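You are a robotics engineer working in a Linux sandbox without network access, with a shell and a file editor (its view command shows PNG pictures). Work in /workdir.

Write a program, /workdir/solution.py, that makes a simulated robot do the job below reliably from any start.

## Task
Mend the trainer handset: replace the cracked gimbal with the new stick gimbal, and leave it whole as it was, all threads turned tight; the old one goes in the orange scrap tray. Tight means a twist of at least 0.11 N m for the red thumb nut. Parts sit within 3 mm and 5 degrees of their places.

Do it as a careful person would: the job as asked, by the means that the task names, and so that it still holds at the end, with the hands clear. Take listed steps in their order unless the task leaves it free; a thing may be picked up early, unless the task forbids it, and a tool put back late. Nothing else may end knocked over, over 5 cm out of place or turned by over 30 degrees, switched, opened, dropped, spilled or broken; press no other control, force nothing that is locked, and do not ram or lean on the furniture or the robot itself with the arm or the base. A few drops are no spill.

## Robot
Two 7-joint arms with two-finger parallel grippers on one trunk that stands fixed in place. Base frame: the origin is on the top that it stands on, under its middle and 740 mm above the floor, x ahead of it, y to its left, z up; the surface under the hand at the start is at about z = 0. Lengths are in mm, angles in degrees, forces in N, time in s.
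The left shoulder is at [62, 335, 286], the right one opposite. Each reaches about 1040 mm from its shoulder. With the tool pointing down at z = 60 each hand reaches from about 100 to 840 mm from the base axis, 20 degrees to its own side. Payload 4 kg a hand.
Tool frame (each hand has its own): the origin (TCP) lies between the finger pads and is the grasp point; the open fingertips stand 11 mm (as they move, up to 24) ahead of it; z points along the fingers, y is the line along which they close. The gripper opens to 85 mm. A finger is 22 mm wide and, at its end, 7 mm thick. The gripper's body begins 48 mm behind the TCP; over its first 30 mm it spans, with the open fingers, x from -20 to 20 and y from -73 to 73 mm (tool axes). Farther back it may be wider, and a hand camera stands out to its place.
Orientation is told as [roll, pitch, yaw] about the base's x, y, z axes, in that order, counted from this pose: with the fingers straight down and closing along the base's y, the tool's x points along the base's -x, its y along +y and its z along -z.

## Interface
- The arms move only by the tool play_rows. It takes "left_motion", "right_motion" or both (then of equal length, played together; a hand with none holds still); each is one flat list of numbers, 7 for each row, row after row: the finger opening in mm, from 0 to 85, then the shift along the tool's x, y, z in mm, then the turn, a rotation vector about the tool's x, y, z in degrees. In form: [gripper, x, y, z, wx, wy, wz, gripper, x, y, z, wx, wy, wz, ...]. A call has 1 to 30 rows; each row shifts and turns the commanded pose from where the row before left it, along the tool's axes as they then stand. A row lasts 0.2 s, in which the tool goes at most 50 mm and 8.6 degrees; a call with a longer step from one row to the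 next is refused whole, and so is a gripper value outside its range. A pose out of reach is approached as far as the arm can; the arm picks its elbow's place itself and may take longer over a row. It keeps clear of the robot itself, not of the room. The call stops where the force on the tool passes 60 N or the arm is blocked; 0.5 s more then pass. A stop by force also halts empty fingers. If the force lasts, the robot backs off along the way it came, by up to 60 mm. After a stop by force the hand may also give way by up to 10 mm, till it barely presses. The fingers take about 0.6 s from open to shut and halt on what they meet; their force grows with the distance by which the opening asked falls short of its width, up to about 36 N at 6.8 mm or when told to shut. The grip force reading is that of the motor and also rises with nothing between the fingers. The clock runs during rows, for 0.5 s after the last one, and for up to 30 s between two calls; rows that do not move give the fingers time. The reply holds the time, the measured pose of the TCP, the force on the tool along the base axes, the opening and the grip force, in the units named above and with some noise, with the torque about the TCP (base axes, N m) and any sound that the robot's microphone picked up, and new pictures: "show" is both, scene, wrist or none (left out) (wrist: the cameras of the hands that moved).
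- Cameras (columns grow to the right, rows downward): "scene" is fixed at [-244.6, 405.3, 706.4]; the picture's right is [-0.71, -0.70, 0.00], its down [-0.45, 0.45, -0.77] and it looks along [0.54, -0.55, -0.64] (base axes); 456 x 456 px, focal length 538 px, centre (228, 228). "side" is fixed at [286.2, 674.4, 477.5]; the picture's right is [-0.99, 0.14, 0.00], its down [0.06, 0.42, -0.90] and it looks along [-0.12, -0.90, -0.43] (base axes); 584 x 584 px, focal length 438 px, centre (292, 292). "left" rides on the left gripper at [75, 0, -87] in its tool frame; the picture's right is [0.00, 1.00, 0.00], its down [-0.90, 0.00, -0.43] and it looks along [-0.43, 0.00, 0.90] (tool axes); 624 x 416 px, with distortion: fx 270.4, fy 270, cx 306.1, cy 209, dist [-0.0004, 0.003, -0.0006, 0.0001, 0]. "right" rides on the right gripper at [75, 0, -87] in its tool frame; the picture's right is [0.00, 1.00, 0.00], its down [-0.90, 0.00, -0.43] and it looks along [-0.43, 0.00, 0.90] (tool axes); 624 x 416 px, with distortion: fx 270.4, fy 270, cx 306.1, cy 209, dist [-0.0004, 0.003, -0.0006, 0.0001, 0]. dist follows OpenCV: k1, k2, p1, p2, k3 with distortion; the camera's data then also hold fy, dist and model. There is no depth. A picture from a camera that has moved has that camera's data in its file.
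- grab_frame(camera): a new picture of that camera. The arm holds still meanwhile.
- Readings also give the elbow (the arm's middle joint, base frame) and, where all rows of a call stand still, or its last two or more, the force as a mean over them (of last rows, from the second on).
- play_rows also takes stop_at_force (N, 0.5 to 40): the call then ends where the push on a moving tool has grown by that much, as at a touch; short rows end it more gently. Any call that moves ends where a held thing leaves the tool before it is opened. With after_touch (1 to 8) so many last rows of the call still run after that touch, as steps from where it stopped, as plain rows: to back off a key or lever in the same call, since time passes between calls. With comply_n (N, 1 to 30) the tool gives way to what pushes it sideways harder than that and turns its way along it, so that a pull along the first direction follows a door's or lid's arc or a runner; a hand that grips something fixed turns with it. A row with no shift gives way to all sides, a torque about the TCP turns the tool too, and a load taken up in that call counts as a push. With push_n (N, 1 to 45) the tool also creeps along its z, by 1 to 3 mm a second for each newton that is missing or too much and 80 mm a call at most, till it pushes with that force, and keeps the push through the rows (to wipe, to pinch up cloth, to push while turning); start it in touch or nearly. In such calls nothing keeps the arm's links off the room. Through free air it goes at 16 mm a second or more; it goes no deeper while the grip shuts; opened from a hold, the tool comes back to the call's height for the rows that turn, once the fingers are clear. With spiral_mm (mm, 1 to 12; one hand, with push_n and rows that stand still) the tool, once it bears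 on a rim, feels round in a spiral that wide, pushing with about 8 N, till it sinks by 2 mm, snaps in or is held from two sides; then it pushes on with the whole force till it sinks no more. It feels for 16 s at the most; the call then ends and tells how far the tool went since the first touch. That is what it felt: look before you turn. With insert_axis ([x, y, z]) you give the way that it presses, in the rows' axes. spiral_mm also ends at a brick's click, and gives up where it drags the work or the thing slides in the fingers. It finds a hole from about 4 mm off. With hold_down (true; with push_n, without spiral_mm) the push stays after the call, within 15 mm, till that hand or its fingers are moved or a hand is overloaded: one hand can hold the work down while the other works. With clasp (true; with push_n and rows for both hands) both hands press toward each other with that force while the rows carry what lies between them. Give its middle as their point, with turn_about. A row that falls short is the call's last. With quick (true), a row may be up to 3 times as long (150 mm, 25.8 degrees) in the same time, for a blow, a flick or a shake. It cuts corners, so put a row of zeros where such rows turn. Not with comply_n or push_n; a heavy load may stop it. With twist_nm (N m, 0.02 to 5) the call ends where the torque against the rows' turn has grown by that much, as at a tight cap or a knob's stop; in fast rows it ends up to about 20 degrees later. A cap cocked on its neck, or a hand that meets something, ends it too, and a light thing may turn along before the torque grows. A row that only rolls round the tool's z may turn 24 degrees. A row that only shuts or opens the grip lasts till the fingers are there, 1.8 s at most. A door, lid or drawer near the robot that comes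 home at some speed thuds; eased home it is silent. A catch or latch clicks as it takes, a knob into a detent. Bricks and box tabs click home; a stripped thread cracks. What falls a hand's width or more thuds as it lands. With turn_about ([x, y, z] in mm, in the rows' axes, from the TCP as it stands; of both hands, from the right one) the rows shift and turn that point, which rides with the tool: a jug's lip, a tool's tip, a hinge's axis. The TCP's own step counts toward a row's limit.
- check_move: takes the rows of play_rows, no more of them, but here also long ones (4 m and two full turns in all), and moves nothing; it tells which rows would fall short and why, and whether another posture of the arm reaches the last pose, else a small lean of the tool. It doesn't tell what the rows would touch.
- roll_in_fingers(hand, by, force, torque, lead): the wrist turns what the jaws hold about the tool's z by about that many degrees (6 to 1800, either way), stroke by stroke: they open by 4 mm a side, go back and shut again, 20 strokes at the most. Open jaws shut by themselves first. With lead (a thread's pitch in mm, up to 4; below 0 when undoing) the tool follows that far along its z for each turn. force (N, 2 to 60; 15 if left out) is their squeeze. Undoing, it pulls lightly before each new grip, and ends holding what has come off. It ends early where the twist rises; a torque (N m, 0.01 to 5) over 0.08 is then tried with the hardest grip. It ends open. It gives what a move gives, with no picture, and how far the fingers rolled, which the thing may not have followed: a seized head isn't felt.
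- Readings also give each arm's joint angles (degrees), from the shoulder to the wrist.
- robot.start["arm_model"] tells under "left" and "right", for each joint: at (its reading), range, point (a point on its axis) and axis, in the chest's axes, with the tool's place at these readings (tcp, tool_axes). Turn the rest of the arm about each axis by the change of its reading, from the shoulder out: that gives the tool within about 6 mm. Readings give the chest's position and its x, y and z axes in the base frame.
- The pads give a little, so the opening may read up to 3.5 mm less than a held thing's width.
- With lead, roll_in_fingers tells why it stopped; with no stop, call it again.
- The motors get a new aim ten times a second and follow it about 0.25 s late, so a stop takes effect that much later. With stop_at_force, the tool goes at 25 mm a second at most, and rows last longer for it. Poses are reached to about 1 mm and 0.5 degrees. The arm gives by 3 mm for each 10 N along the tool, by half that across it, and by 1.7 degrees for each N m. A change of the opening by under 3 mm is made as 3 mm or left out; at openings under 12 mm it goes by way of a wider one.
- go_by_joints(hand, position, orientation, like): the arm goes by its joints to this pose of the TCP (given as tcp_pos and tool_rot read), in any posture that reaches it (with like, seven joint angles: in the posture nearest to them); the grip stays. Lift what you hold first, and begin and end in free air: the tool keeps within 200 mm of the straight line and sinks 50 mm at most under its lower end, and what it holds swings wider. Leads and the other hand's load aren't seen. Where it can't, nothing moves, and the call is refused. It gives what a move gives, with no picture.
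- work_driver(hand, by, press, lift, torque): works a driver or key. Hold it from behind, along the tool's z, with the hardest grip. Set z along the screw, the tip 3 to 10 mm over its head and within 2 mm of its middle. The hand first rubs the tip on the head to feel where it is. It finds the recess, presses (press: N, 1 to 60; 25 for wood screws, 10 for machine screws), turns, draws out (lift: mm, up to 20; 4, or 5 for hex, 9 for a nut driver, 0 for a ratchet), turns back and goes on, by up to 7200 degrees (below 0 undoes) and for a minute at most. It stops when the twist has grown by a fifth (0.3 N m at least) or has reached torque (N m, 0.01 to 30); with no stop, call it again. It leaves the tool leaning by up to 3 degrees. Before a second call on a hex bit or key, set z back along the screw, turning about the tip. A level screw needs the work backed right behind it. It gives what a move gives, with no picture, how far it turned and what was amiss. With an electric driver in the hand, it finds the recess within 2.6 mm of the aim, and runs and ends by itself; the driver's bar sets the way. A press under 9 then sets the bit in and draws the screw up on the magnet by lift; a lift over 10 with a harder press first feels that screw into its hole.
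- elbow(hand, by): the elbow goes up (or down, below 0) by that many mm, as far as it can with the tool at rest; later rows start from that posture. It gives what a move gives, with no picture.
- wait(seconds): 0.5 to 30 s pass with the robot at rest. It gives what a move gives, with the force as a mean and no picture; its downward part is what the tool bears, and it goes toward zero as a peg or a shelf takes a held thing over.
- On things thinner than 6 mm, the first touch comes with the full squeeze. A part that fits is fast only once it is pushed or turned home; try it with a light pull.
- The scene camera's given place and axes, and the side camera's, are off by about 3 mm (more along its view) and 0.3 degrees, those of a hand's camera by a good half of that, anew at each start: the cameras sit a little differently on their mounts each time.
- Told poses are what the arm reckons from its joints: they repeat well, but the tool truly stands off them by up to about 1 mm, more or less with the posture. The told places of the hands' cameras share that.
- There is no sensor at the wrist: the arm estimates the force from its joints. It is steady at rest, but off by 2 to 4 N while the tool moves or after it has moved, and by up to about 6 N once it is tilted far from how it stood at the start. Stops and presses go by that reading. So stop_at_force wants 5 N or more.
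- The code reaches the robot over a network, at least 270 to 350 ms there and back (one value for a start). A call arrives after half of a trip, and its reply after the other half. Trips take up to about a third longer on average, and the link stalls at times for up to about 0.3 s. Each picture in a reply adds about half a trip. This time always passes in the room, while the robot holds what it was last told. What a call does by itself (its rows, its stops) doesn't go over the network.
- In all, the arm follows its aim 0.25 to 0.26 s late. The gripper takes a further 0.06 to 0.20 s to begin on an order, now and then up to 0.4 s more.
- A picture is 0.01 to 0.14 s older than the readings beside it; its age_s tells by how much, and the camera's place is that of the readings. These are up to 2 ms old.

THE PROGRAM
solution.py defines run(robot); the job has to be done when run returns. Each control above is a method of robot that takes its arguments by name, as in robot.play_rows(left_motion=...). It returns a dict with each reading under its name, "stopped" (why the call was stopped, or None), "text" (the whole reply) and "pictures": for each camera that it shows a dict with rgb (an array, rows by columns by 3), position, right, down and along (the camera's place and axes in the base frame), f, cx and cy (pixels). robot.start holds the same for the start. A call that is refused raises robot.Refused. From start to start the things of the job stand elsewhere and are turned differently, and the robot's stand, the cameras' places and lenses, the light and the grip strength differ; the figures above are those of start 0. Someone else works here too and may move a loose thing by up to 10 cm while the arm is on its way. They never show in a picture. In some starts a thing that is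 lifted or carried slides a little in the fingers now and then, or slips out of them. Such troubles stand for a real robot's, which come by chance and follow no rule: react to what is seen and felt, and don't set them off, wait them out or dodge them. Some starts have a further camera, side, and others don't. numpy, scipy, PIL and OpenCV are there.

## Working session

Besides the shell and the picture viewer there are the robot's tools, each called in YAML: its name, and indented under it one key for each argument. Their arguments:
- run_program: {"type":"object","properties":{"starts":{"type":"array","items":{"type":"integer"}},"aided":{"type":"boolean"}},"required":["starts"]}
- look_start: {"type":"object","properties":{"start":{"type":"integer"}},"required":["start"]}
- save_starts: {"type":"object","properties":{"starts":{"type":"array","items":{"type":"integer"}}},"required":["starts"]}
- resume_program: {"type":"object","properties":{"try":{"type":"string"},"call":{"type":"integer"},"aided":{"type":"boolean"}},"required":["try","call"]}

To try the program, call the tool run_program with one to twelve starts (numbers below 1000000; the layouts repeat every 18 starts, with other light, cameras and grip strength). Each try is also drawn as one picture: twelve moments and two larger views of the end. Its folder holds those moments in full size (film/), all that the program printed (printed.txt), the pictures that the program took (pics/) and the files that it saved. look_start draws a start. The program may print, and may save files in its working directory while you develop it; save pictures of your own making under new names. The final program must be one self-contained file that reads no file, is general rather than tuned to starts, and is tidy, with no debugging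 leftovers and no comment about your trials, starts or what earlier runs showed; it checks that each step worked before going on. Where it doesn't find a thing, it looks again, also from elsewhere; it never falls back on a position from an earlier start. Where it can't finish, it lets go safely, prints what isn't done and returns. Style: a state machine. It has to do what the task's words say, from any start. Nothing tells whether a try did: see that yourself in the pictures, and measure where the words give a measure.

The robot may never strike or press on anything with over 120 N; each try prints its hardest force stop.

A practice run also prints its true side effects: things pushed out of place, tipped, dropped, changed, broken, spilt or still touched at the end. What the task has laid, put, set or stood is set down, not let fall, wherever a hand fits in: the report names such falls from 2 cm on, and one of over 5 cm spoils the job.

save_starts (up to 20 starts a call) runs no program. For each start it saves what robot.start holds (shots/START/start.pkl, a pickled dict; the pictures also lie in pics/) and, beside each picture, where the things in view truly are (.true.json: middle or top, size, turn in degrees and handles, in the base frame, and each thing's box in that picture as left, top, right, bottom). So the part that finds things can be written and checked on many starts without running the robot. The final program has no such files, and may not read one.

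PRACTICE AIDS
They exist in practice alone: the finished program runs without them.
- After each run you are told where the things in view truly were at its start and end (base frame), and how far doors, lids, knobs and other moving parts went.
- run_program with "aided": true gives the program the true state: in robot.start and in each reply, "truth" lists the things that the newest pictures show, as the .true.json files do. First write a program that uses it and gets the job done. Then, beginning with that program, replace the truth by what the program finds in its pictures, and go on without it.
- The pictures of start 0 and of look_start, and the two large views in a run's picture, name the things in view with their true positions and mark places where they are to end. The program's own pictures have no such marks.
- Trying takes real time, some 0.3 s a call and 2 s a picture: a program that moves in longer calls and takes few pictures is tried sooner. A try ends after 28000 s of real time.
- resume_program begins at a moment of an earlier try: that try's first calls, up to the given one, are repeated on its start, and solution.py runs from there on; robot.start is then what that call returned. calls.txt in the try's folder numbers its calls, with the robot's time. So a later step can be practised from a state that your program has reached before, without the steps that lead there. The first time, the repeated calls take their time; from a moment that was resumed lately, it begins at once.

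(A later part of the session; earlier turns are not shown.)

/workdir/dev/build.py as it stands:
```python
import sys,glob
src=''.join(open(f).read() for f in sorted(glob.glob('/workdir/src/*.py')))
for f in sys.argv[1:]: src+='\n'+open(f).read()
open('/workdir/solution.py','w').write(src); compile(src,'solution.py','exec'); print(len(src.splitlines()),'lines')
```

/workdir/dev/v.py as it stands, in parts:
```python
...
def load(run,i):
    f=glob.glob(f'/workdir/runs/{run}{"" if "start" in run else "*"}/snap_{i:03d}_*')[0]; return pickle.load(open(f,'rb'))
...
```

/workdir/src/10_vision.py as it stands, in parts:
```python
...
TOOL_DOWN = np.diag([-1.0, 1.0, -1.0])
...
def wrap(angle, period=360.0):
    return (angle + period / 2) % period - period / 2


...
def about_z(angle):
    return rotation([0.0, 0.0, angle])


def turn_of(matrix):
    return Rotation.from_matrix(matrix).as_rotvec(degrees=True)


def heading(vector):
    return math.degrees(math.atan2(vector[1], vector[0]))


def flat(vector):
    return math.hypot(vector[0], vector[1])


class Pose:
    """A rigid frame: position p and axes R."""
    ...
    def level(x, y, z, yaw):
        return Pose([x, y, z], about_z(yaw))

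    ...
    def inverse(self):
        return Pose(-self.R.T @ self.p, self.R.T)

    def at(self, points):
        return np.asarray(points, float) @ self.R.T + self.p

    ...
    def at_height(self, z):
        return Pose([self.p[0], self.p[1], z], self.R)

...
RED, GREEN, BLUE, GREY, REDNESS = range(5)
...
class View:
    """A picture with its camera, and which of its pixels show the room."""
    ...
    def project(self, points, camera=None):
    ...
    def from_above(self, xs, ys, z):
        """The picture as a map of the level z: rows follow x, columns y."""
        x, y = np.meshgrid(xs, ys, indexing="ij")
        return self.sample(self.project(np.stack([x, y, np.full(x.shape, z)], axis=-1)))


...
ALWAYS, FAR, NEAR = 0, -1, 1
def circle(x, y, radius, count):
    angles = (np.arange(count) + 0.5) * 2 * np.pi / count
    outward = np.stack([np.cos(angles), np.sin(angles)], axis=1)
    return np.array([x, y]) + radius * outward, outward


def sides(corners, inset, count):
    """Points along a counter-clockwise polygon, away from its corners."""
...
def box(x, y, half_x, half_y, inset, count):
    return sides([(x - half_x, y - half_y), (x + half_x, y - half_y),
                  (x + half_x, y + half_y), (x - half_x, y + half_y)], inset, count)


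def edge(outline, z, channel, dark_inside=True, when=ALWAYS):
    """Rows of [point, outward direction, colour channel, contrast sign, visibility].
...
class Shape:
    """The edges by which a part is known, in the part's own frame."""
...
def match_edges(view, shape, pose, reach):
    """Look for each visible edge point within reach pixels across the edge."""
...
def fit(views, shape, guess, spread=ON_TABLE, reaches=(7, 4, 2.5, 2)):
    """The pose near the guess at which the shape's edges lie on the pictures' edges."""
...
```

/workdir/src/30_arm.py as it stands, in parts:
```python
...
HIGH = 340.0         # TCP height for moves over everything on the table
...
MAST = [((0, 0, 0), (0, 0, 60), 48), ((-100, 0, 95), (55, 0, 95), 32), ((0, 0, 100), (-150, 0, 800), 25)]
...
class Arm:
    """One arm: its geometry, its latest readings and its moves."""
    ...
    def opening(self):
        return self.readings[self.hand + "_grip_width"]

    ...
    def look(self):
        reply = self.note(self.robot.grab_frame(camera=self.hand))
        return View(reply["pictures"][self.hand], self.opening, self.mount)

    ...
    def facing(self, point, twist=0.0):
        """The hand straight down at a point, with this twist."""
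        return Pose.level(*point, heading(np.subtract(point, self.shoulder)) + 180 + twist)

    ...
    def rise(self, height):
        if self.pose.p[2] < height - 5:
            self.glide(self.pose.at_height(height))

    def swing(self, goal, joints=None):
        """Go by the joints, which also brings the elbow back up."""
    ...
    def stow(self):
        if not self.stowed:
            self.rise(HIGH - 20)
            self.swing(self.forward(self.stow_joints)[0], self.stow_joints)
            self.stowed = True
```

View /workdir/dev/a.png

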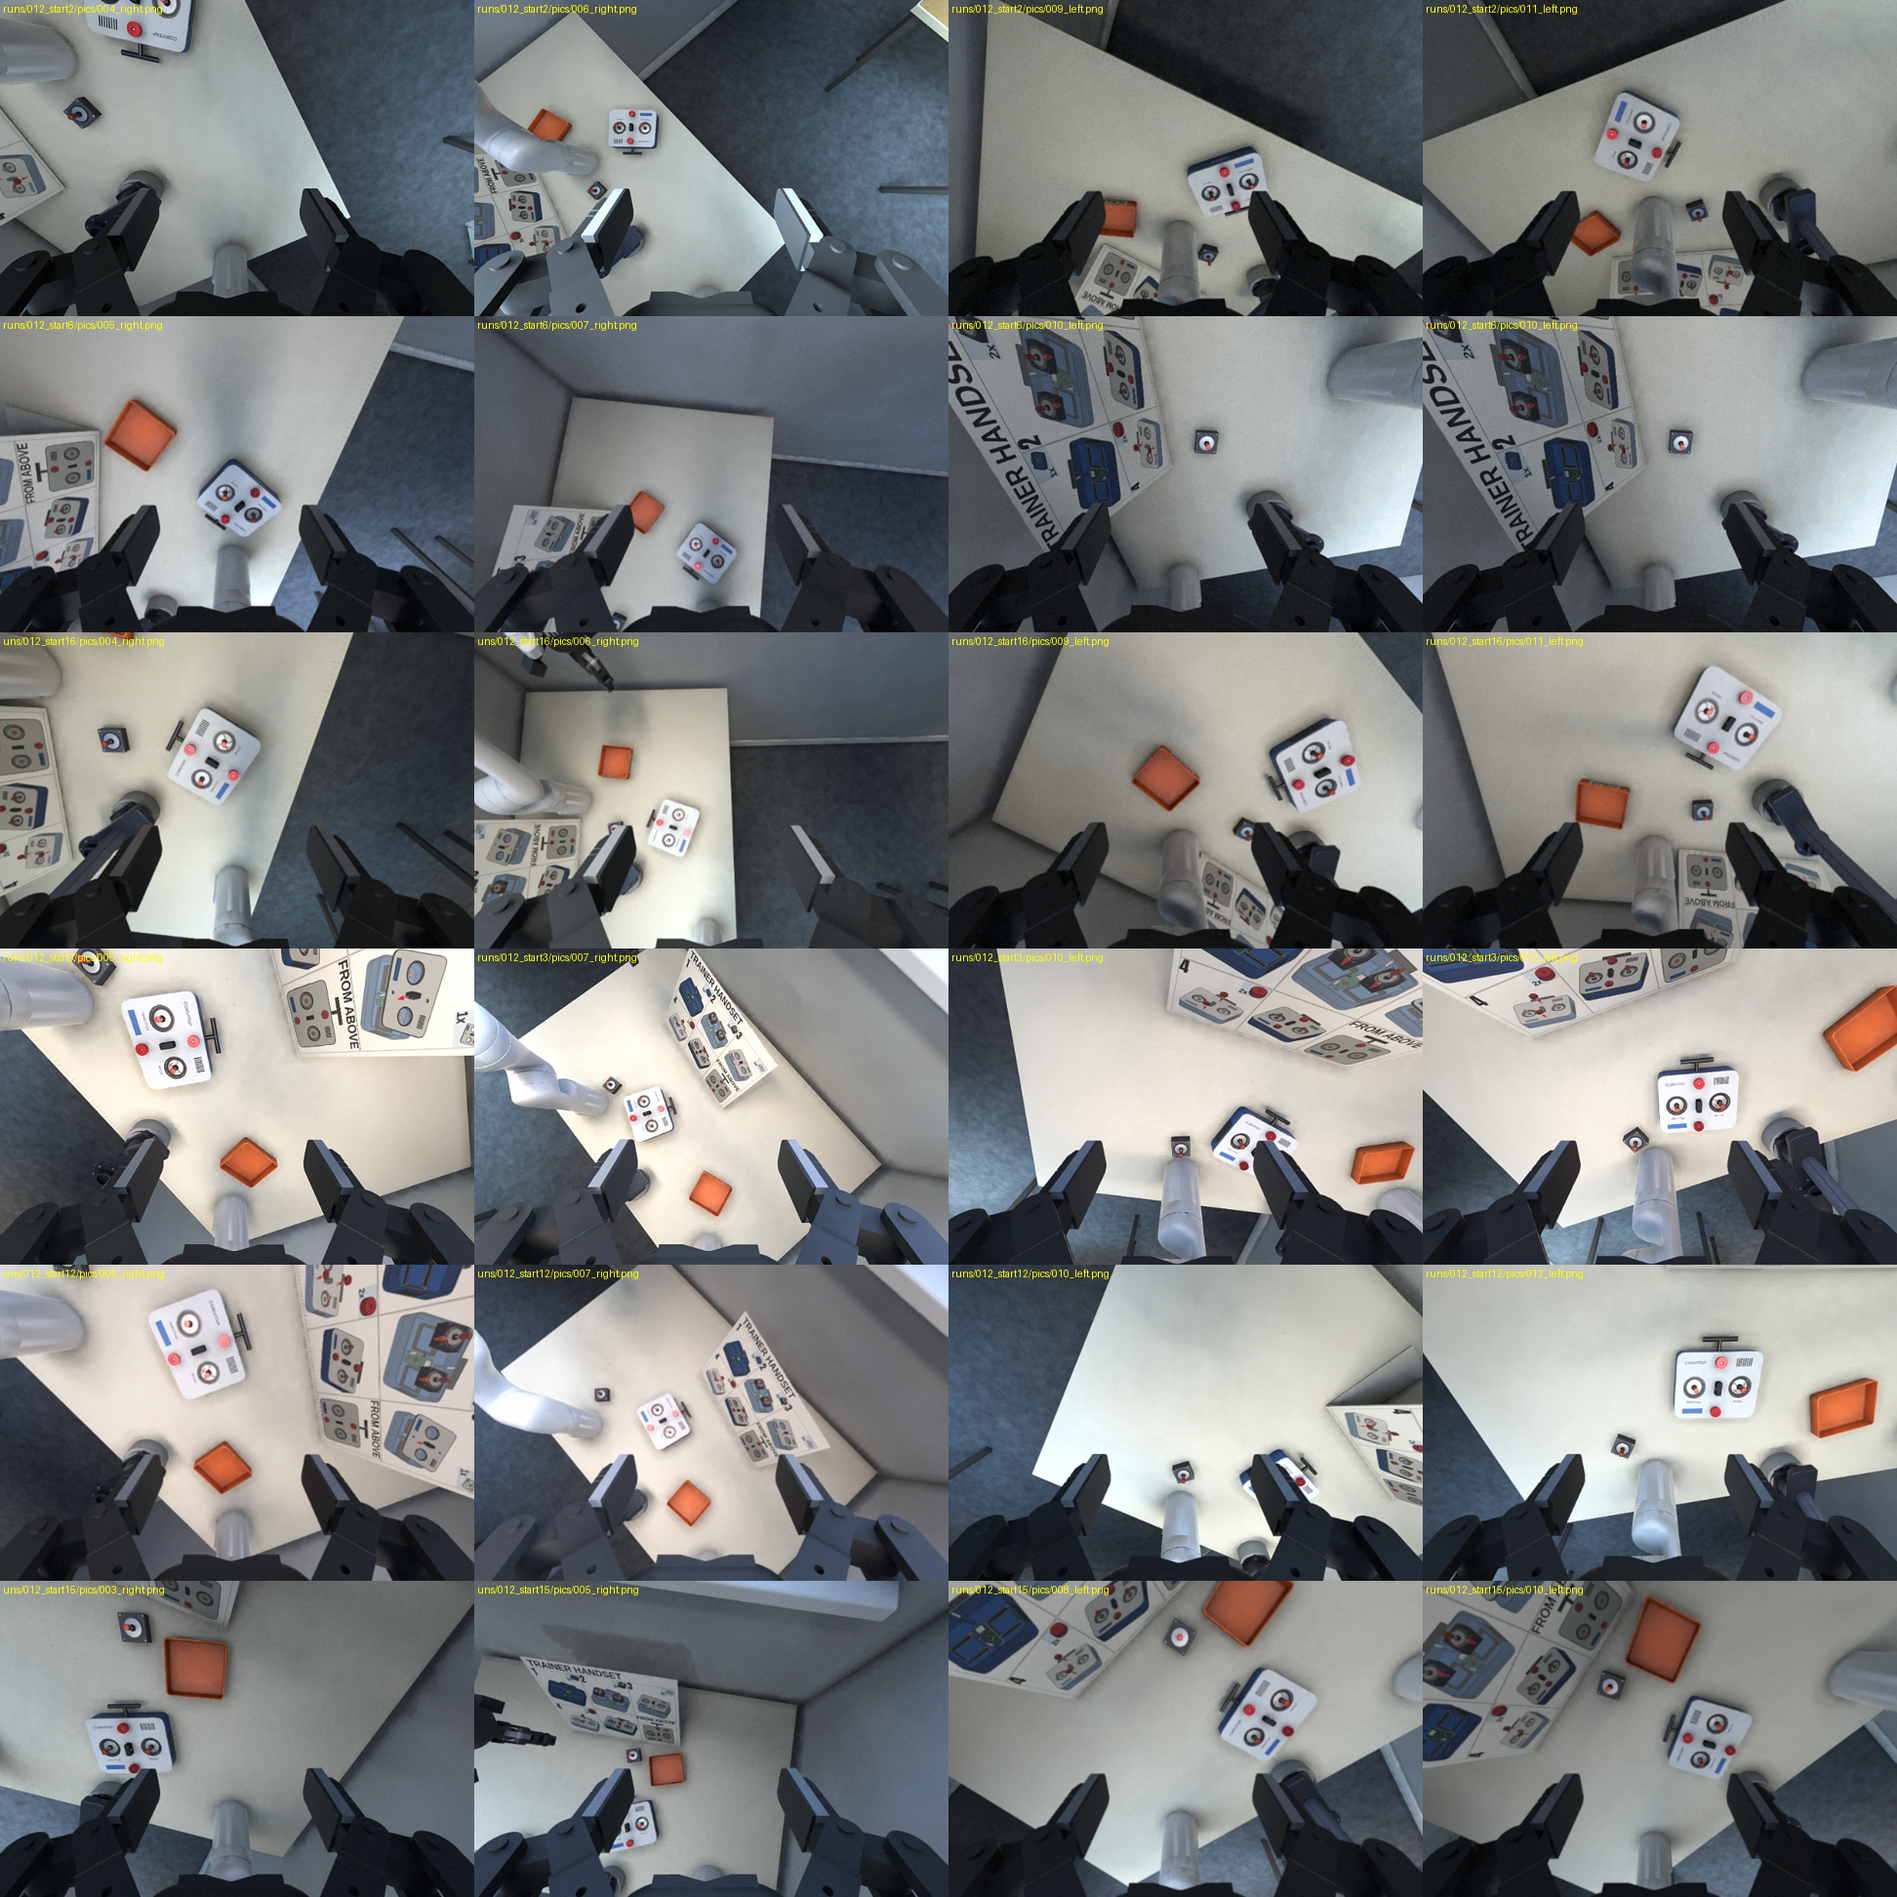

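```bash
cd /workdir && cat >> src/10_vision.py <<'E'


def edge_strengths(view, xs, ys, z, channel, bins):
    """For each edge direction, how well each cell of the level z shows such an edge."""
    colours, seen = view.from_above(xs, ys, z)
    values = np.ascontiguousarray(colours[..., channel])
    scale = cv2.erode(seen.astype(np.uint8), np.ones((3, 3))) / (cv2.blur(values, (3, 3)) + 20)
    along_x, along_y = (cv2.Sobel(values, -1, *order) * scale / 8 for order in ((0, 1), (1, 0)))
    size = np.hypot(along_x, along_y) + 1e-6
    strengths = []
    for angle in np.arange(bins) * 2 * np.pi / bins:
        agreement = (along_x * math.cos(angle) + along_y * math.sin(angle)) / size
        strength = np.maximum(agreement, 0) ** 8 * size ** 2 / (size ** 2 + 0.02 ** 2)
        strengths.append(cv2.GaussianBlur(strength.astype(np.float32), (0, 0), 0.8))
    return strengths


def search(view, shape, low, high, z=0.0, count=3, cell=2.5, bins=16):
    """Fits of a level shape whose origin lies between the corners low and high, best first."""
    pad = int(shape.radius / cell) + 2
    xs, ys = (np.arange(a - pad * cell, b + (pad + 1) * cell, cell) for a, b in zip(low, high))
    rows, columns = len(xs) - 2 * pad, len(ys) - 2 * pad
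    chosen = np.random.default_rng(0).permutation(len(shape.points))[:90]
    layers = {key: edge_strengths(view, xs, ys, z + key[0], key[1], bins)
              for key in set(zip(shape.points[chosen, 2], shape.channel[chosen]))}
    best, best_yaw = np.zeros((2, rows, columns), np.float32)
    for yaw in np.arange(0, max(shape.period, 1), 4.0 if shape.radius > 40 else 10.0):
        total = np.zeros((rows, columns), np.float32)
        cells = np.round(shape.points @ about_z(yaw).T / cell).astype(int) + pad
        for k in chosen:
            direction = round((heading(shape.outward[k] * shape.sign[k]) + yaw) * bins / 360) % bins
            i, j = cells[k, :2]
            total += layers[shape.points[k, 2], shape.channel[k]][direction][i:i + rows, j:j + columns]
        best_yaw[total > best] = yaw
        best = np.maximum(best, total)
    fits = []
    for _ in range(count):
        i, j = np.unravel_index(best.argmax(), best.shape)
        guess = Pose.level(xs[i + pad], ys[j + pad], z, best_yaw[i, j])
        fits.append(fit([view], shape, guess, reaches=(4, 3, 2)))
        cv2.circle(best, (int(j), int(i)), int(15 / cell), 0, -1)
    return sorted(fits, key=lambda f: -f.score)
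E
cat > src/20_parts.py <<'E'


# ---------------------------------------------------------------- the parts
# The handset's frame stands on the table under the faceplate's lug, with x
# toward a gimbal and y toward the aerial. The faceplate shares that frame.
# A gimbal's or a nut's frame is in the middle of its underside.

POCKET_X, POCKET_Z, POCKET_DEPTH = 47.0, 14.0, 8.0
STUD_Y, STUD_TOP = 51.0, 54.0
PLATE_UNDERSIDE, PLATE_TOP = 38.0, 41.0
THREAD_TOP, PITCH = 46.0, 0.8
TRAY_FLOOR = 4.0
SHELL = [(-87.6, -69.8), (87.6, -69.8), (83.5, 69.8), (-83.5, 69.8)]


def dial_edges(x, z):
    """A gimbal's white disc and the top of its red stick."""
    return [edge(circle(x, 0, 15.65, 24), z + 24, GREY, False),
            edge(circle(x, 0, 4.9, 12), z + 51.5, REDNESS, False, FAR)]


PLATE_EDGES = [
    edge(circle(-POCKET_X, 0, 23.3, 32), PLATE_TOP, GREY), edge(circle(POCKET_X, 0, 23.3, 32), PLATE_TOP, GREY),
    edge(box(-48, -52, 21.9, 5.9, 2, 6), PLATE_TOP, RED), edge(box(48.1, 50, 15.15, 7.9, 2, 4), PLATE_TOP, GREY),
    edge(box(0, 0, 5.6, 13.1, 3, 4), 58, GREY, True, FAR), edge(box(0, 0, 5.6, 13.1, 3, 4), PLATE_TOP, GREY, True, NEAR)]
PLATE = Shape(360, *PLATE_EDGES)
BODY = Shape(
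    360, edge(sides(SHELL, 22, 14), PLATE_UNDERSIDE, RED, True, FAR),
    edge(sides(SHELL, 22, 14), PLATE_UNDERSIDE, RED, True, NEAR)[:0],
    edge(box(0, 0, 14.5, 36.3, 3, 8), 14.5, BLUE))
GIMBAL = Shape(
    90, *dial_edges(0, 0), edge(box(0, 0, 23.55, 23.55, 4, 8), 23.2, GREY, True, FAR),
    edge(box(0, 0, 23.55, 23.55, 4, 8), 0, GREY, True, NEAR), edge(circle(0, 0, 5.6, 12), 24, GREY, True, NEAR))
NUT = Shape(0, edge(circle(0, 0, 10.7, 36), 14, REDNESS, False, FAR),
            edge(circle(0, 0, 10.7, 36), 4, REDNESS, False, NEAR))
TRAY = Shape(180, edge(box(0, 0, 60.5, 55.3, 12, 10), 29, REDNESS, False, FAR),
             edge(box(0, 0, 58.8, 52.5, 12, 10), 0, REDNESS, False, NEAR))
E
cat > dev/x_survey.py <<'E'

def run(robot):
    import pickle
    rd=dict(robot.start); L,R=Arm(robot,'left',rd),Arm(robot,'right',rd)
    np.set_printoptions(suppress=True,precision=0,linewidth=200)
    for a in (L,R): a.rise(HIGH-20)
    hull=np.mean([L.shoulder,R.shoulder,L.home.p,R.home.p],axis=0)
    def inward(p,by):
        d=(hull-p)*[1,1,0]; return (p+d*min(1,by/flat(d)))*[1,1,0]+[0,0,370]
    for a in (R,L):
        try:
            a.swing(a.facing(inward(a.home.p,90))); a.look(); a.stow(); a.look()
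        except Setback as e: print('X',e)
    if abs(L.home.p[0]-543.1)<0.2:
        out=[]; L.swing(L.facing([200,100,200]))
        for x,y,z in ((85,73,33),(110,0,33),(140,0,33),(120,60,68),(140,0,68),(60,110,33),(130,-60,48),(160,-200,38),(130,-230,38),(60,-180,33)):
            s=''
            for tw in range(-150,151,30):
                g=L.facing([x,y,z],tw); rows=[]; last=L.pose
                for p in (L.facing([x+40,y,200],tw/2),g.at_height(200),g):
                    st=last.inverse()@p; rows+=[62,*(TOOL_DOWN@st.p),*(TOOL_DOWN@turn_of(st.R))]; last=p
                r=robot.check_move(left_motion=[float(v) for v in rows]); out.append((g.p,g.R,r['text'])); s+='.' if 'every row' in r['text'] else 'X'
            print(x,y,z,s)
        pickle.dump(out,open('cm.pkl','wb'))
E
python3 dev/build.py dev/x_survey.py
```

```text
586 lines
```

run_program:
  starts: [0,1,22,5,7,8,9,10,11,13,14,17]
  aided: true

```text
start 0: the program ran to its end; ended at 70 s after 121 calls; force stops 0; side effects: none; picture: runs/013_start0/film.png
truly, at the start (base frame, mm): blue handset body middle [265.0, -69.0, 27.0], turned -40.0 degrees; stick gimbal middle [221.0, -49.0, 40.0], turned -40.0 degrees; stick gimbal middle [85.0, 73.0, 26.0], turned 155.0 degrees; handset faceplate middle [257.0, -80.0, 48.0], turned -40.0 degrees; red thumb nut middle [224.0, -118.0, 48.0], turned -40.0 degrees; red thumb nut middle [290.0, -41.0, 48.0], turned -40.0 degrees; cracked gimbal middle [292.0, -110.0, 40.0], turned -40.0 degrees; orange scrap tray top [335.0, -306.0, 4.0], turned 101.0 degrees; leaflet middle [543.0, 10.0, 133.0], turned -91.0 degrees; orange scrap tray middle [335.0, -306.0, 15.0], turned -79.0 degrees
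truly, at the end (base frame, mm): blue handset body middle [265.0, -69.0, 27.0], turned -40.0 degrees; stick gimbal middle [221.0, -49.0, 40.0], turned -40.0 degrees; stick gimbal middle [85.0, 73.0, 26.0], turned 155.0 degrees; handset faceplate middle [257.0, -80.0, 48.0], turned -40.0 degrees; red thumb nut middle [224.0, -118.0, 48.0], turned -40.0 degrees; red thumb nut middle [290.0, -41.0, 48.0], turned -40.0 degrees; cracked gimbal middle [292.0, -110.0, 40.0], turned -40.0 degrees; orange scrap tray top [335.0, -306.0, 4.0], turned 101.0 degrees; leaflet middle [543.0, 10.0, 133.0], turned -91.0 degrees
85 73 33 ...........
110 0 33 ...........
140 0 33 ...........
120 60 68 ...........
140 0 68 ...........
60 110 33 XXXXXXXXXXX
130 -60 48 ...........
160 -200 38 ...X.......
130 -230 38 XXXXXXXX.XX
60 -180 33 ...XXX.....

start 1: the program ran to its end; ended at 26 s after 10 calls; force stops 0; side effects: none; picture: runs/013_start1/film.png
truly, at the start (base frame, mm): blue handset body middle [207.0, -27.0, 27.0], turned -91.0 degrees; stick gimbal middle [194.0, 20.0, 40.0], turned -91.0 degrees; stick gimbal middle [342.0, 103.0, 26.0], turned -85.0 degrees; handset faceplate middle [193.0, -27.0, 48.0], turned -91.0 degrees; red thumb nut middle [142.0, -26.0, 48.0], turned -91.0 degrees; red thumb nut middle [244.0, -27.0, 48.0], turned -91.0 degrees; cracked gimbal middle [193.0, -74.0, 40.0], turned -91.0 degrees; orange scrap tray top [221.0, -295.0, 4.0], turned 52.0 degrees; leaflet middle [594.0, -93.0, 133.0], turned -97.0 degrees; orange scrap tray middle [221.0, -295.0, 15.0], turned -128.0 degrees
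truly, at the end (base frame, mm): blue handset body middle [207.0, -27.0, 27.0], turned -91.0 degrees; stick gimbal middle [194.0, 20.0, 40.0], turned -91.0 degrees; stick gimbal middle [342.0, 103.0, 26.0], turned -85.0 degrees; handset faceplate middle [193.0, -27.0, 48.0], turned -91.0 degrees; red thumb nut middle [142.0, -26.0, 48.0], turned -91.0 degrees; red thumb nut middle [244.0, -27.0, 48.0], turned -91.0 degrees; cracked gimbal middle [193.0, -74.0, 40.0], turned -91.0 degrees; orange scrap tray top [221.0, -295.0, 4.0], turned 52.0 degrees

start 22: the program ran to its end; ended at 23 s after 8 calls; force stops 0; side effects: none; picture: runs/013_start22/film.png
truly, at the start (base frame, mm): blue handset body middle [199.0, 32.0, 27.0], turned -106.0 degrees; stick gimbal middle [199.0, 81.0, 40.0], turned -106.0 degrees; stick gimbal middle [262.0, 230.0, 26.0], turned -16.0 degrees; handset faceplate middle [186.0, 36.0, 48.0], turned -106.0 degrees; red thumb nut middle [137.0, 50.0, 48.0], turned -106.0 degrees; red thumb nut middle [235.0, 21.0, 48.0], turned -106.0 degrees; cracked gimbal middle [173.0, -10.0, 40.0], turned -106.0 degrees; orange scrap tray top [190.0, -170.0, 4.0], turned 120.0 degrees; leaflet middle [497.0, -7.0, 133.0], turned -94.0 degrees; orange scrap tray middle [190.0, -170.0, 15.0], turned -60.0 degrees
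truly, at the end (base frame, mm): blue handset body middle [199.0, 32.0, 27.0], turned -106.0 degrees; stick gimbal middle [199.0, 81.0, 40.0], turned -106.0 degrees; stick gimbal middle [262.0, 230.0, 26.0], turned -16.0 degrees; handset faceplate middle [186.0, 36.0, 48.0], turned -106.0 degrees; red thumb nut middle [137.0, 50.0, 48.0], turned -106.0 degrees; red thumb nut middle [235.0, 21.0, 48.0], turned -106.0 degrees; cracked gimbal middle [173.0, -10.0, 40.0], turned -106.0 degrees; orange scrap tray top [190.0, -170.0, 4.0], turned 120.0 degrees

start 5: the program ran to its end; ended at 25 s after 8 calls; force stops 0; side effects: none; picture: runs/013_start5/film.png
truly, at the start (base frame, mm): blue handset body middle [289.0, 16.0, 27.0], turned -68.0 degrees; stick gimbal middle [259.0, 54.0, 40.0], turned -68.0 degrees; stick gimbal middle [120.0, 96.0, 26.0], turned -51.0 degrees; handset faceplate middle [276.0, 11.0, 48.0], turned -68.0 degrees; red thumb nut middle [229.0, -8.0, 48.0], turned -68.0 degrees; red thumb nut middle [324.0, 30.0, 48.0], turned -68.0 degrees; cracked gimbal middle [294.0, -33.0, 40.0], turned -68.0 degrees; orange scrap tray top [317.0, -227.0, 4.0], turned 87.0 degrees; leaflet middle [551.0, 115.0, 133.0], turned -86.0 degrees; orange scrap tray middle [317.0, -227.0, 15.0], turned -93.0 degrees
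truly, at the end (base frame, mm): blue handset body middle [289.0, 16.0, 27.0], turned -68.0 degrees; stick gimbal middle [259.0, 54.0, 40.0], turned -68.0 degrees; stick gimbal middle [120.0, 96.0, 26.0], turned -51.0 degrees; handset faceplate middle [276.0, 11.0, 48.0], turned -68.0 degrees; red thumb nut middle [229.0, -8.0, 48.0], turned -68.0 degrees; red thumb nut middle [324.0, 30.0, 48.0], turned -68.0 degrees; cracked gimbal middle [294.0, -33.0, 40.0], turned -68.0 degrees; orange scrap tray top [317.0, -227.0, 4.0], turned 87.0 degrees

start 7: the program ran to its end; ended at 24 s after 8 calls; force stops 0; side effects: none; picture: runs/013_start7/film.png
truly, at the start (base frame, mm): blue handset body middle [209.0, 5.0, 27.0], turned -38.0 degrees; stick gimbal middle [163.0, 24.0, 40.0], turned -38.0 degrees; stick gimbal middle [258.0, 288.0, 26.0], turned 158.0 degrees; handset faceplate middle [200.0, -5.0, 48.0], turned -38.0 degrees; red thumb nut middle [169.0, -45.0, 48.0], turned -38.0 degrees; red thumb nut middle [232.0, 35.0, 48.0], turned -38.0 degrees; cracked gimbal middle [237.0, -34.0, 40.0], turned -38.0 degrees; orange scrap tray top [295.0, -251.0, 4.0], turned 128.0 degrees; leaflet middle [553.0, 75.0, 133.0], turned -96.0 degrees; orange scrap tray middle [295.0, -251.0, 15.0], turned -52.0 degrees
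truly, at the end (base frame, mm): blue handset body middle [209.0, 5.0, 27.0], turned -38.0 degrees; stick gimbal middle [163.0, 24.0, 40.0], turned -38.0 degrees; stick gimbal middle [258.0, 288.0, 26.0], turned 158.0 degrees; handset faceplate middle [200.0, -5.0, 48.0], turned -38.0 degrees; red thumb nut middle [169.0, -45.0, 48.0], turned -38.0 degrees; red thumb nut middle [232.0, 35.0, 48.0], turned -38.0 degrees; cracked gimbal middle [237.0, -34.0, 40.0], turned -38.0 degrees; orange scrap tray top [295.0, -251.0, 4.0], turned 128.0 degrees

start 8: the program ran to its end; ended at 26 s after 9 calls; force stops 0; side effects: none; picture: runs/013_start8/film.png
truly, at the start (base frame, mm): blue handset body middle [290.0, 80.0, 27.0], turned -120.0 degrees; stick gimbal middle [302.0, 127.0, 40.0], turned -120.0 degrees; stick gimbal middle [247.0, 243.0, 26.0], turned 105.0 degrees; handset faceplate middle [278.0, 87.0, 48.0], turned -120.0 degrees; red thumb nut middle [234.0, 112.0, 48.0], turned -120.0 degrees; red thumb nut middle [322.0, 61.0, 48.0], turned -120.0 degrees; cracked gimbal middle [255.0, 46.0, 40.0], turned -120.0 degrees; orange scrap tray top [250.0, -173.0, 4.0], turned 118.0 degrees; leaflet middle [578.0, 70.0, 133.0], turned -91.0 degrees; orange scrap tray middle [250.0, -173.0, 15.0], turned -62.0 degrees
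truly, at the end (base frame, mm): blue handset body middle [290.0, 80.0, 27.0], turned -120.0 degrees; stick gimbal middle [302.0, 127.0, 40.0], turned -120.0 degrees; stick gimbal middle [247.0, 243.0, 26.0], turned 105.0 degrees; handset faceplate middle [278.0, 87.0, 48.0], turned -120.0 degrees; red thumb nut middle [234.0, 112.0, 48.0], turned -120.0 degrees; red thumb nut middle [322.0, 61.0, 48.0], turned -120.0 degrees; cracked gimbal middle [255.0, 46.0, 40.0], turned -120.0 degrees; orange scrap tray top [250.0, -173.0, 4.0], turned 118.0 degrees

start 9: the program ran to its end; ended at 26 s after 9 calls; force stops 0; side effects: none; picture: runs/013_start9/film.png
truly, at the start (base frame, mm): blue handset body middle [328.0, 126.0, 27.0], turned -97.0 degrees; stick gimbal middle [320.0, 174.0, 40.0], turned -97.0 degrees; stick gimbal middle [135.0, -22.0, 26.0], turned -58.0 degrees; handset faceplate middle [315.0, 127.0, 48.0], turned -97.0 degrees; red thumb nut middle [264.0, 134.0, 48.0], turned -97.0 degrees; red thumb nut middle [365.0, 121.0, 48.0], turned -97.0 degrees; cracked gimbal middle [309.0, 81.0, 40.0], turned -97.0 degrees; orange scrap tray top [220.0, -147.0, 4.0], turned 86.0 degrees; leaflet middle [543.0, 191.0, 133.0], turned -91.0 degrees; orange scrap tray middle [220.0, -147.0, 15.0], turned -94.0 degrees
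truly, at the end (base frame, mm): blue handset body middle [328.0, 126.0, 27.0], turned -97.0 degrees; stick gimbal middle [320.0, 174.0, 40.0], turned -97.0 degrees; stick gimbal middle [135.0, -22.0, 26.0], turned -58.0 degrees; handset faceplate middle [315.0, 127.0, 48.0], turned -97.0 degrees; red thumb nut middle [264.0, 134.0, 48.0], turned -97.0 degrees; red thumb nut middle [365.0, 121.0, 48.0], turned -97.0 degrees; cracked gimbal middle [309.0, 81.0, 40.0], turned -97.0 degrees; orange scrap tray top [220.0, -147.0, 4.0], turned 86.0 degrees

start 10: the program ran to its end; ended at 26 s after 10 calls; force stops 0; side effects: none; picture: runs/013_start10/film.png
truly, at the start (base frame, mm): blue handset body middle [283.0, -60.0, 27.0], turned -129.0 degrees; stick gimbal middle [302.0, -15.0, 40.0], turned -129.0 degrees; stick gimbal middle [177.0, 120.0, 26.0], turned 65.0 degrees; handset faceplate middle [272.0, -52.0, 48.0], turned -129.0 degrees; red thumb nut middle [233.0, -20.0, 48.0], turned -129.0 degrees; red thumb nut middle [312.0, -83.0, 48.0], turned -129.0 degrees; cracked gimbal middle [243.0, -88.0, 40.0], turned -129.0 degrees; orange scrap tray top [252.0, -329.0, 4.0], turned 99.0 degrees; leaflet middle [548.0, -85.0, 133.0], turned -86.0 degrees; orange scrap tray middle [252.0, -329.0, 15.0], turned -81.0 degrees
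truly, at the end (base frame, mm): blue handset body middle [283.0, -60.0, 27.0], turned -129.0 degrees; stick gimbal middle [302.0, -15.0, 40.0], turned -129.0 degrees; stick gimbal middle [177.0, 120.0, 26.0], turned 65.0 degrees; handset faceplate middle [272.0, -52.0, 48.0], turned -129.0 degrees; red thumb nut middle [233.0, -20.0, 48.0], turned -129.0 degrees; red thumb nut middle [312.0, -83.0, 48.0], turned -129.0 degrees; cracked gimbal middle [243.0, -88.0, 40.0], turned -129.0 degrees; orange scrap tray top [252.0, -329.0, 4.0], turned 99.0 degrees

start 11: the program ran to its end; ended at 25 s after 10 calls; force stops 0; side effects: none; picture: runs/013_start11/film.png
truly, at the start (base frame, mm): blue handset body middle [226.0, -146.0, 27.0], turned -82.0 degrees; stick gimbal middle [206.0, -102.0, 40.0], turned -82.0 degrees; stick gimbal middle [236.0, 53.0, 26.0], turned 85.0 degrees; handset faceplate middle [213.0, -148.0, 48.0], turned -82.0 degrees; red thumb nut middle [162.0, -156.0, 48.0], turned -82.0 degrees; red thumb nut middle [263.0, -141.0, 48.0], turned -82.0 degrees; cracked gimbal middle [219.0, -195.0, 40.0], turned -82.0 degrees; orange scrap tray top [342.0, -347.0, 4.0], turned 67.0 degrees; leaflet middle [549.0, 60.0, 133.0], turned -107.0 degrees; orange scrap tray middle [342.0, -347.0, 15.0], turned -113.0 degrees
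truly, at the end (base frame, mm): blue handset body middle [226.0, -146.0, 27.0], turned -82.0 degrees; stick gimbal middle [206.0, -102.0, 40.0], turned -82.0 degrees; stick gimbal middle [236.0, 53.0, 26.0], turned 85.0 degrees; handset faceplate middle [213.0, -148.0, 48.0], turned -82.0 degrees; red thumb nut middle [162.0, -156.0, 48.0], turned -82.0 degrees; red thumb nut middle [263.0, -141.0, 48.0], turned -82.0 degrees; cracked gimbal middle [219.0, -195.0, 40.0], turned -82.0 degrees; orange scrap tray top [342.0, -347.0, 4.0], turned 67.0 degrees

start 13: the program ran to its end; ended at 25 s after 10 calls; force stops 0; side effects: none; picture: runs/013_start13/film.png
truly, at the start (base frame, mm): blue handset body middle [315.0, 60.0, 27.0], turned -73.0 degrees; stick gimbal middle [288.0, 101.0, 40.0], turned -73.0 degrees; stick gimbal middle [382.0, 284.0, 26.0], turned -69.0 degrees; handset faceplate middle [302.0, 56.0, 48.0], turned -73.0 degrees; red thumb nut middle [253.0, 41.0, 48.0], turned -73.0 degrees; red thumb nut middle [351.0, 71.0, 48.0], turned -73.0 degrees; cracked gimbal middle [316.0, 11.0, 40.0], turned -73.0 degrees; orange scrap tray top [186.0, -176.0, 4.0], turned 108.0 degrees; leaflet middle [606.0, 62.0, 133.0], turned -94.0 degrees; orange scrap tray middle [186.0, -176.0, 15.0], turned -72.0 degrees
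truly, at the end (base frame, mm): blue handset body middle [315.0, 60.0, 27.0], turned -73.0 degrees; stick gimbal middle [288.0, 101.0, 40.0], turned -73.0 degrees; stick gimbal middle [382.0, 284.0, 26.0], turned -69.0 degrees; handset faceplate middle [302.0, 56.0, 48.0], turned -73.0 degrees; red thumb nut middle [253.0, 41.0, 48.0], turned -73.0 degrees; red thumb nut middle [351.0, 71.0, 48.0], turned -73.0 degrees; cracked gimbal middle [316.0, 11.0, 40.0], turned -73.0 degrees; orange scrap tray top [186.0, -176.0, 4.0], turned 108.0 degrees

start 14: the program ran to its end; ended at 25 s after 10 calls; force stops 0; side effects: none; picture: runs/013_start14/film.png
truly, at the start (base frame, mm): blue handset body middle [203.0, -40.0, 27.0], turned -112.0 degrees; stick gimbal middle [209.0, 9.0, 40.0], turned -112.0 degrees; stick gimbal middle [129.0, 195.0, 26.0], turned -117.0 degrees; handset faceplate middle [191.0, -34.0, 48.0], turned -112.0 degrees; red thumb nut middle [144.0, -15.0, 48.0], turned -112.0 degrees; red thumb nut middle [238.0, -54.0, 48.0], turned -112.0 degrees; cracked gimbal middle [173.0, -78.0, 40.0], turned -112.0 degrees; orange scrap tray top [374.0, -312.0, 4.0], turned 84.0 degrees; leaflet middle [480.0, 11.0, 133.0], turned -86.0 degrees; orange scrap tray middle [374.0, -312.0, 15.0], turned -96.0 degrees
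truly, at the end (base frame, mm): blue handset body middle [203.0, -40.0, 27.0], turned -112.0 degrees; stick gimbal middle [209.0, 9.0, 40.0], turned -112.0 degrees; stick gimbal middle [129.0, 195.0, 26.0], turned -117.0 degrees; handset faceplate middle [191.0, -34.0, 48.0], turned -112.0 degrees; red thumb nut middle [144.0, -15.0, 48.0], turned -112.0 degrees; red thumb nut middle [238.0, -54.0, 48.0], turned -112.0 degrees; cracked gimbal middle [173.0, -78.0, 40.0], turned -112.0 degrees; orange scrap tray top [374.0, -312.0, 4.0], turned 84.0 degrees

start 17: the program ran to its end; ended at 27 s after 10 calls; force stops 0; side effects: none; picture: runs/013_start17/film.png
truly, at the start (base frame, mm): blue handset body middle [200.0, -56.0, 27.0], turned -35.0 degrees; stick gimbal middle [154.0, -40.0, 40.0], turned -35.0 degrees; stick gimbal middle [253.0, 187.0, 26.0], turned 141.0 degrees; handset faceplate middle [192.0, -67.0, 48.0], turned -35.0 degrees; red thumb nut middle [163.0, -109.0, 48.0], turned -35.0 degrees; red thumb nut middle [221.0, -26.0, 48.0], turned -35.0 degrees; cracked gimbal middle [231.0, -94.0, 40.0], turned -35.0 degrees; orange scrap tray top [297.0, -273.0, 4.0], turned 53.0 degrees; leaflet middle [498.0, 121.0, 133.0], turned -93.0 degrees; orange scrap tray middle [297.0, -273.0, 15.0], turned -127.0 degrees
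truly, at the end (base frame, mm): blue handset body middle [200.0, -56.0, 27.0], turned -35.0 degrees; stick gimbal middle [154.0, -40.0, 40.0], turned -35.0 degrees; stick gimbal middle [253.0, 187.0, 26.0], turned 141.0 degrees; handset faceplate middle [192.0, -67.0, 48.0], turned -35.0 degrees; red thumb nut middle [163.0, -109.0, 48.0], turned -35.0 degrees; red thumb nut middle [221.0, -26.0, 48.0], turned -35.0 degrees; cracked gimbal middle [231.0, -94.0, 40.0], turned -35.0 degrees; orange scrap tray top [297.0, -273.0, 4.0], turned 53.0 degrees
```

```bash
cd /workdir && python3 - <<'E'
import pickle,collections,re
o=pickle.load(open('runs/013_start0/cm.pkl','rb'))
c=collections.Counter(re.sub(r'[-\d.]+','N',t)[:330] for _,_,t in o)
for k,v in c.items(): print(v,k)
print(o[55][2]); print(o[80][2]); print(o[102][2])
E
cat runs/008_start0/printed.txt | grep -i -E 'short|every' | cut -c1-420; sed -n 1,200p dev/e7.py | grep -n check_move; grep -n check_move runs/008_start0/solution.py
```

```text
85 every row is in reach
10 left hand would fall short: row N (row N: joint N at its end (N is at the shoulder); short by N mm and N degrees; no clear posture reaches the last pose from here; it does with the tool turned by [N, N, N] degrees about the base axes)
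1 left hand would fall short: row N (row N: joint N, N at its end (N is at the shoulder); short by N mm and N degrees; no clear posture reaches the last pose from here; it does with the tool turned by [N, N, N] degrees about the base axes)
3 left hand would fall short: row N (row N: the arm would meet the other arm; short by N mm and N degrees; another posture of the arm reaches the last pose)
3 left hand would fall short: row N, N, N (row N: the arm would meet the other arm; short by N mm and N degrees; no clear posture reaches the last pose from here; it does with the tool turned by [N, N, N] degrees about the base axes)
4 left hand would fall short: row N, N (row N: the arm would meet the other arm; short by N mm and N degrees; no clear posture reaches the last pose from here; it does with the tool turned by [N, N, N] degrees about the base axes)
1 left hand would fall short: row N (row N: the arm would meet the other arm; short by N mm and N degrees; no clear posture reaches the last pose from here; it does with the tool turned by [N, N, N] degrees about the base axes)
3 left hand would fall short: row N, N, N (row N: the arm would meet the other arm; short by N mm and N degrees; another posture of the arm reaches the last pose)
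left hand would fall short: row 3 (row 3: joint 4 at its end (1 is at the shoulder); short by 11.0 mm and 0.0 degrees; no clear posture reaches the last pose from here; it does with the tool turned by [4.0, 14.0, 0.0] degrees about the base axes)
left hand would fall short: row 3 (row 3: the arm would meet the other arm; short by 162.0 mm and 1.0 degrees; another posture of the arm reaches the last pose)
left hand would fall short: row 1, 2, 3 (row 1: the arm would meet the other arm; short by 11.0 mm and 2.0 degrees; another posture of the arm reaches the last pose)
31:                t=robot.check_move(**{h+'_motion':[float(v) for r in rows for v in r]})['text']
```

```bash
cd /workdir && cat > dev/v.py <<'E'
import glob, pickle, sys, json, time, os
exec(''.join(open(f).read() for f in sorted(glob.glob('/workdir/src/*.py'))))
np.set_printoptions(suppress=True,precision=2,linewidth=200)
def load(run,i):
    f=glob.glob(f'/workdir/runs/{run}{"" if "start" in run else "*"}/snap_{i:03d}_*')[0]; return pickle.load(open(f,'rb'))
def view_of(s,mount=np.zeros(6),h='left'): return View(s['pic'],s['state'][h+'_grip_width'],mount)
def pic_of(png):
    p=json.load(open(png[:-4]+'.json')); p['rgb']=cv2.imread(png)[...,::-1]; return p
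def draw(view,items,scale=2,crop=None,gamma=0.75,text=None):
    im=(255*(view.image[...,:3]/255)**gamma); im[view.clear==0]=im[view.clear==0]*0.7+np.array([60,0,60])
    im=cv2.resize(im.clip(0,255).astype(np.uint8),None,fx=scale,fy=scale,interpolation=cv2.INTER_CUBIC)
    for shape,pose in items:
        m=match_edges(view,shape,pose,2)
        if not len(m.points): continue
        px=view.project(pose.at(m.points)); e=np.abs(np.sum((px-m.pixels)*m.normals,1))
        for p,f,d in zip(px,m.found,e):
            cv2.circle(im,tuple(np.round(((p+.5)*scale-.5)*16).astype(int)),20,(0,255,0) if f and d<1 else (255,255,0) if f else (255,0,255),-1,cv2.LINE_AA,4)
    if crop is not None:
        l,t,r,b=[int(c*scale) for c in crop]; im=np.ascontiguousarray(im[max(t,0):b,max(l,0):r])
    if text: cv2.putText(im,text,(3,14),0,.5,(255,255,0),1,cv2.LINE_AA)
    return im
def sheet(ims,cols,out='/workdir/dev/a.png'):
    h=max(i.shape[0] for i in ims); w=max(i.shape[1] for i in ims); M=np.zeros((h*((len(ims)+cols-1)//cols),w*cols,3),np.uint8)
    for k,i in enumerate(ims): M[k//cols*h:k//cols*h+i.shape[0],k%cols*w:k%cols*w+i.shape[1]]=i
    cv2.imwrite(out,M[...,::-1])
TRUE={0:[(257,-80,-40),(85,73,155),(335,-306,-79),(543,10,-91)],1:[(193,-27,-91),(342,103,-85),(221,-295,-128),(594,-93,-97)],2:[(275,296,136),(25,217,-86),(43,521,-73),None],
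3:[(191,167,-110),(148,345,12),(187,-194,-69),(531,208,-97)],4:[(186,36,-106),(262,230,-16),(190,-170,-60),(497,-7,-94)],5:[(276,11,-68),(120,96,-51),(317,-227,-93),(551,115,-86)],
6:[(228,-463,14),(235,-71,-62),(481,-368,-73),(479,-73,-50)],7:[(200,-5,-38),(258,288,158),(295,-251,-52),(553,75,-96)],8:[(278,87,-120),(247,243,105),(250,-173,-62),(578,70,-91)],
9:[(315,127,-97),(135,-22,-58),(220,-147,-94),(543,191,-91)],10:[(272,-52,-129),(177,120,65),(252,-329,-81),(548,-85,-86)],11:[(213,-148,-82),(236,53,85),(342,-347,-113),(549,60,-107)],
12:[(276,148,-102),(166,389,142),(151,-130,-83),(549,-20,-103)],13:[(302,56,-73),(382,284,-69),(186,-176,-72),(606,62,-94)],14:[(191,-34,-112),(129,195,-117),(374,-312,-96),(480,11,-86)],
15:[(198,-33,-68),(439,9,-71),(409,-120,-74),(594,58,-90)],16:[(237,4,23),(85,154,54),(255,336,39),None],17:[(192,-67,-35),(253,187,141),(297,-273,-127),(498,121,-93)]}
def survey_views(n):
    d=glob.glob(f'/workdir/runs/01[23]_start{n}')[0]; out=[]
    for f in sorted(glob.glob(d+'/pics/*.png')):
        if '000_' in f and ('left' in f or 'right' in f) or ('scene' in f and '000_' not in f): continue
        v=View(pic_of(f),85 if 'left' in f or 'right' in f else None); v.name=f.split('/')[-1][:-4]; out.append(v)
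    return out
LAY=[0,1,2,3,22,5,6,7,8,9,10,11,12,13,14,15,16,17]
E
python3 - <<'E'
exec(open('/workdir/dev/v.py').read())
ims=[]
for n,c in ((0,'scene'),(0,'side'),(3,'scene'),(9,'scene'),(9,'side'),(15,'scene'),(7,'side'),(16,'scene')):
    p=pickle.load(open(f'shots/{n}/start.pkl','rb'))['pictures'][c]; v=View(p); im=np.ascontiguousarray(p['rgb'])
    for a,b,r in MAST:
        for s in np.linspace(0,1,6):
            P=np.array(a)*(1-s)+np.array(b)*s; u=v.project([P])[0]; cv2.circle(im,tuple(u.astype(int)),int(r*v.focal[0]/np.linalg.norm(P-v.camera.p)),(255,255,0),1)
    ims.append(cv2.resize(im,(480,480)))
sheet(ims,4)
E
cat > dev/t_search.py <<'E'
exec(open('/workdir/dev/v.py').read())
for n in map(int,sys.argv[1:]):
    T=TRUE[n%18]
    for name,shape,t in (('plate',PLATE,T[0]),('gimbal',GIMBAL,T[1]),('tray',TRAY,T[2])):
        s=''; t0=time.time()
        for v in survey_views(n):
            fs=search(v,shape,(-100,-750),(600,750),count=4)
            good=[f for f in fs if flat(f.pose.p[:2]-t[:2])<12 and abs(wrap(f.pose.yaw-t[2],shape.period))<8]; bad=[f for f in fs if flat(f.pose.p[:2]-t[:2])>=12 and (name!='gimbal' or flat(f.pose.p[:2]-T[0][:2])>100)]
            s+=' %s %s/%.2f'%(v.name[4:6],'%.2f(%.1f)'%(good[0].score,good[0].seen) if good else '---------',bad[0].score if bad else 0)
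        print(n,name[:4],s,'%.1fs'%(time.time()-t0))
E
python3 dev/t_search.py 0 3 2 & python3 dev/t_search.py 12 15 6; wait
```

```text
12 plat  sc 0.93(1.0)/0.51 si 0.97(1.0)/0.47 ri 0.98(1.0)/0.38 ri 1.00(1.0)/0.47 le ---------/0.35 le 1.00(1.0)/0.41 3.7s
12 gimb  sc 0.97(1.0)/0.71 si 0.71(1.0)/0.29 ri ---------/0.35 ri 0.97(1.0)/0.44 le 0.96(1.0)/0.43 le 0.96(1.0)/0.32 1.5s
12 tray  sc 0.47(1.0)/0.28 si 1.00(1.0)/0.45 ri 0.75(1.0)/0.42 ri 1.00(1.0)/0.47 le ---------/0.28 le 1.00(1.0)/0.45 1.6s
15 plat  sc ---------/0.93 si ---------/0.87 ri 0.98(1.0)/0.45 ri ---------/0.52 le 1.00(1.0)/0.38 le 1.00(1.0)/0.43 3.8s
15 gimb  sc ---------/0.90 si ---------/0.96 ri 0.94(1.0)/0.00 ri 1.00(1.0)/0.50 le 0.90(1.0)/0.46 le 1.00(1.0)/0.38 1.5s
15 tray  sc ---------/0.80 si ---------/1.00 ri 0.60(1.2)/0.25 ri 1.00(1.0)/0.25 le ---------/0.39 le 1.00(1.0)/0.23 1.6s
6 plat  sc 0.96(1.0)/0.42 si 0.87(1.0)/0.43 ri 1.00(1.0)/0.51 ri 1.00(1.0)/0.42 le ---------/0.36 3.3s
6 gimb  sc 0.99(1.0)/0.38 si 0.96(1.0)/0.09 ri ---------/0.24 ri ---------/0.00 le 1.00(1.0)/0.53 1.3s
6 tray  sc 0.82(1.0)/0.45 si 0.85(1.0)/0.57 ri 0.95(1.0)/0.30 ri 1.00(0.6)/0.31 le ---------/0.28 1.3s
0 plat  sc 0.92(1.0)/0.42 si 0.96(1.0)/0.51 ri 0.96(0.9)/0.45 ri ---------/0.40 le 1.00(1.0)/0.46 le ---------/0.40 3.5s
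0 gimb  sc 0.97(1.0)/0.34 si 0.99(1.0)/0.00 ri 0.98(0.9)/0.29 ri ---------/0.48 le 0.97(0.9)/0.46 le 0.99(1.0)/0.37 1.5s
0 tray  sc ---------/0.82 si ---------/1.00 ri 1.00(1.0)/0.47 ri 1.00(1.0)/0.25 le 0.74(1.0)/0.50 le 1.00(1.0)/0.25 1.6s
3 plat  sc 1.00(1.0)/0.53 si ---------/0.93 ri 1.00(1.0)/0.41 ri 1.00(1.0)/0.42 le 0.97(0.5)/0.33 le 1.00(1.0)/0.41 3.9s
3 gimb  sc 0.97(1.0)/0.44 si 0.96(1.0)/0.00 ri 0.98(0.9)/0.29 ri 1.00(1.0)/0.56 le 0.91(1.0)/0.40 le 0.97(1.0)/0.37 1.5s
3 tray  sc 0.75(1.0)/0.47 si ---------/0.68 ri 1.00(1.0)/0.40 ri 1.00(1.0)/0.47 le 1.00(1.0)/0.29 le 1.00(0.7)/0.62 1.6s
2 plat  sc 0.98(1.0)/0.50 si 0.89(1.0)/0.52 ri ---------/0.38 ri 1.00(1.0)/0.45 le 1.00(1.0)/0.45 le 1.00(1.0)/0.43 4.0s
2 gimb  sc 0.97(1.0)/0.28 si 1.00(1.0)/0.34 ri 0.96(1.0)/0.34 ri 1.00(1.0)/0.40 le 0.97(1.0)/0.22 le 0.96(1.0)/0.34 1.5s
2 tray  sc 0.55(1.0)/0.50 si 0.57(1.0)/0.55 ri ---------/0.25 ri 0.70(1.0)/0.33 le 0.86(0.6)/0.54 le 1.00(0.7)/0.41 1.6s
```

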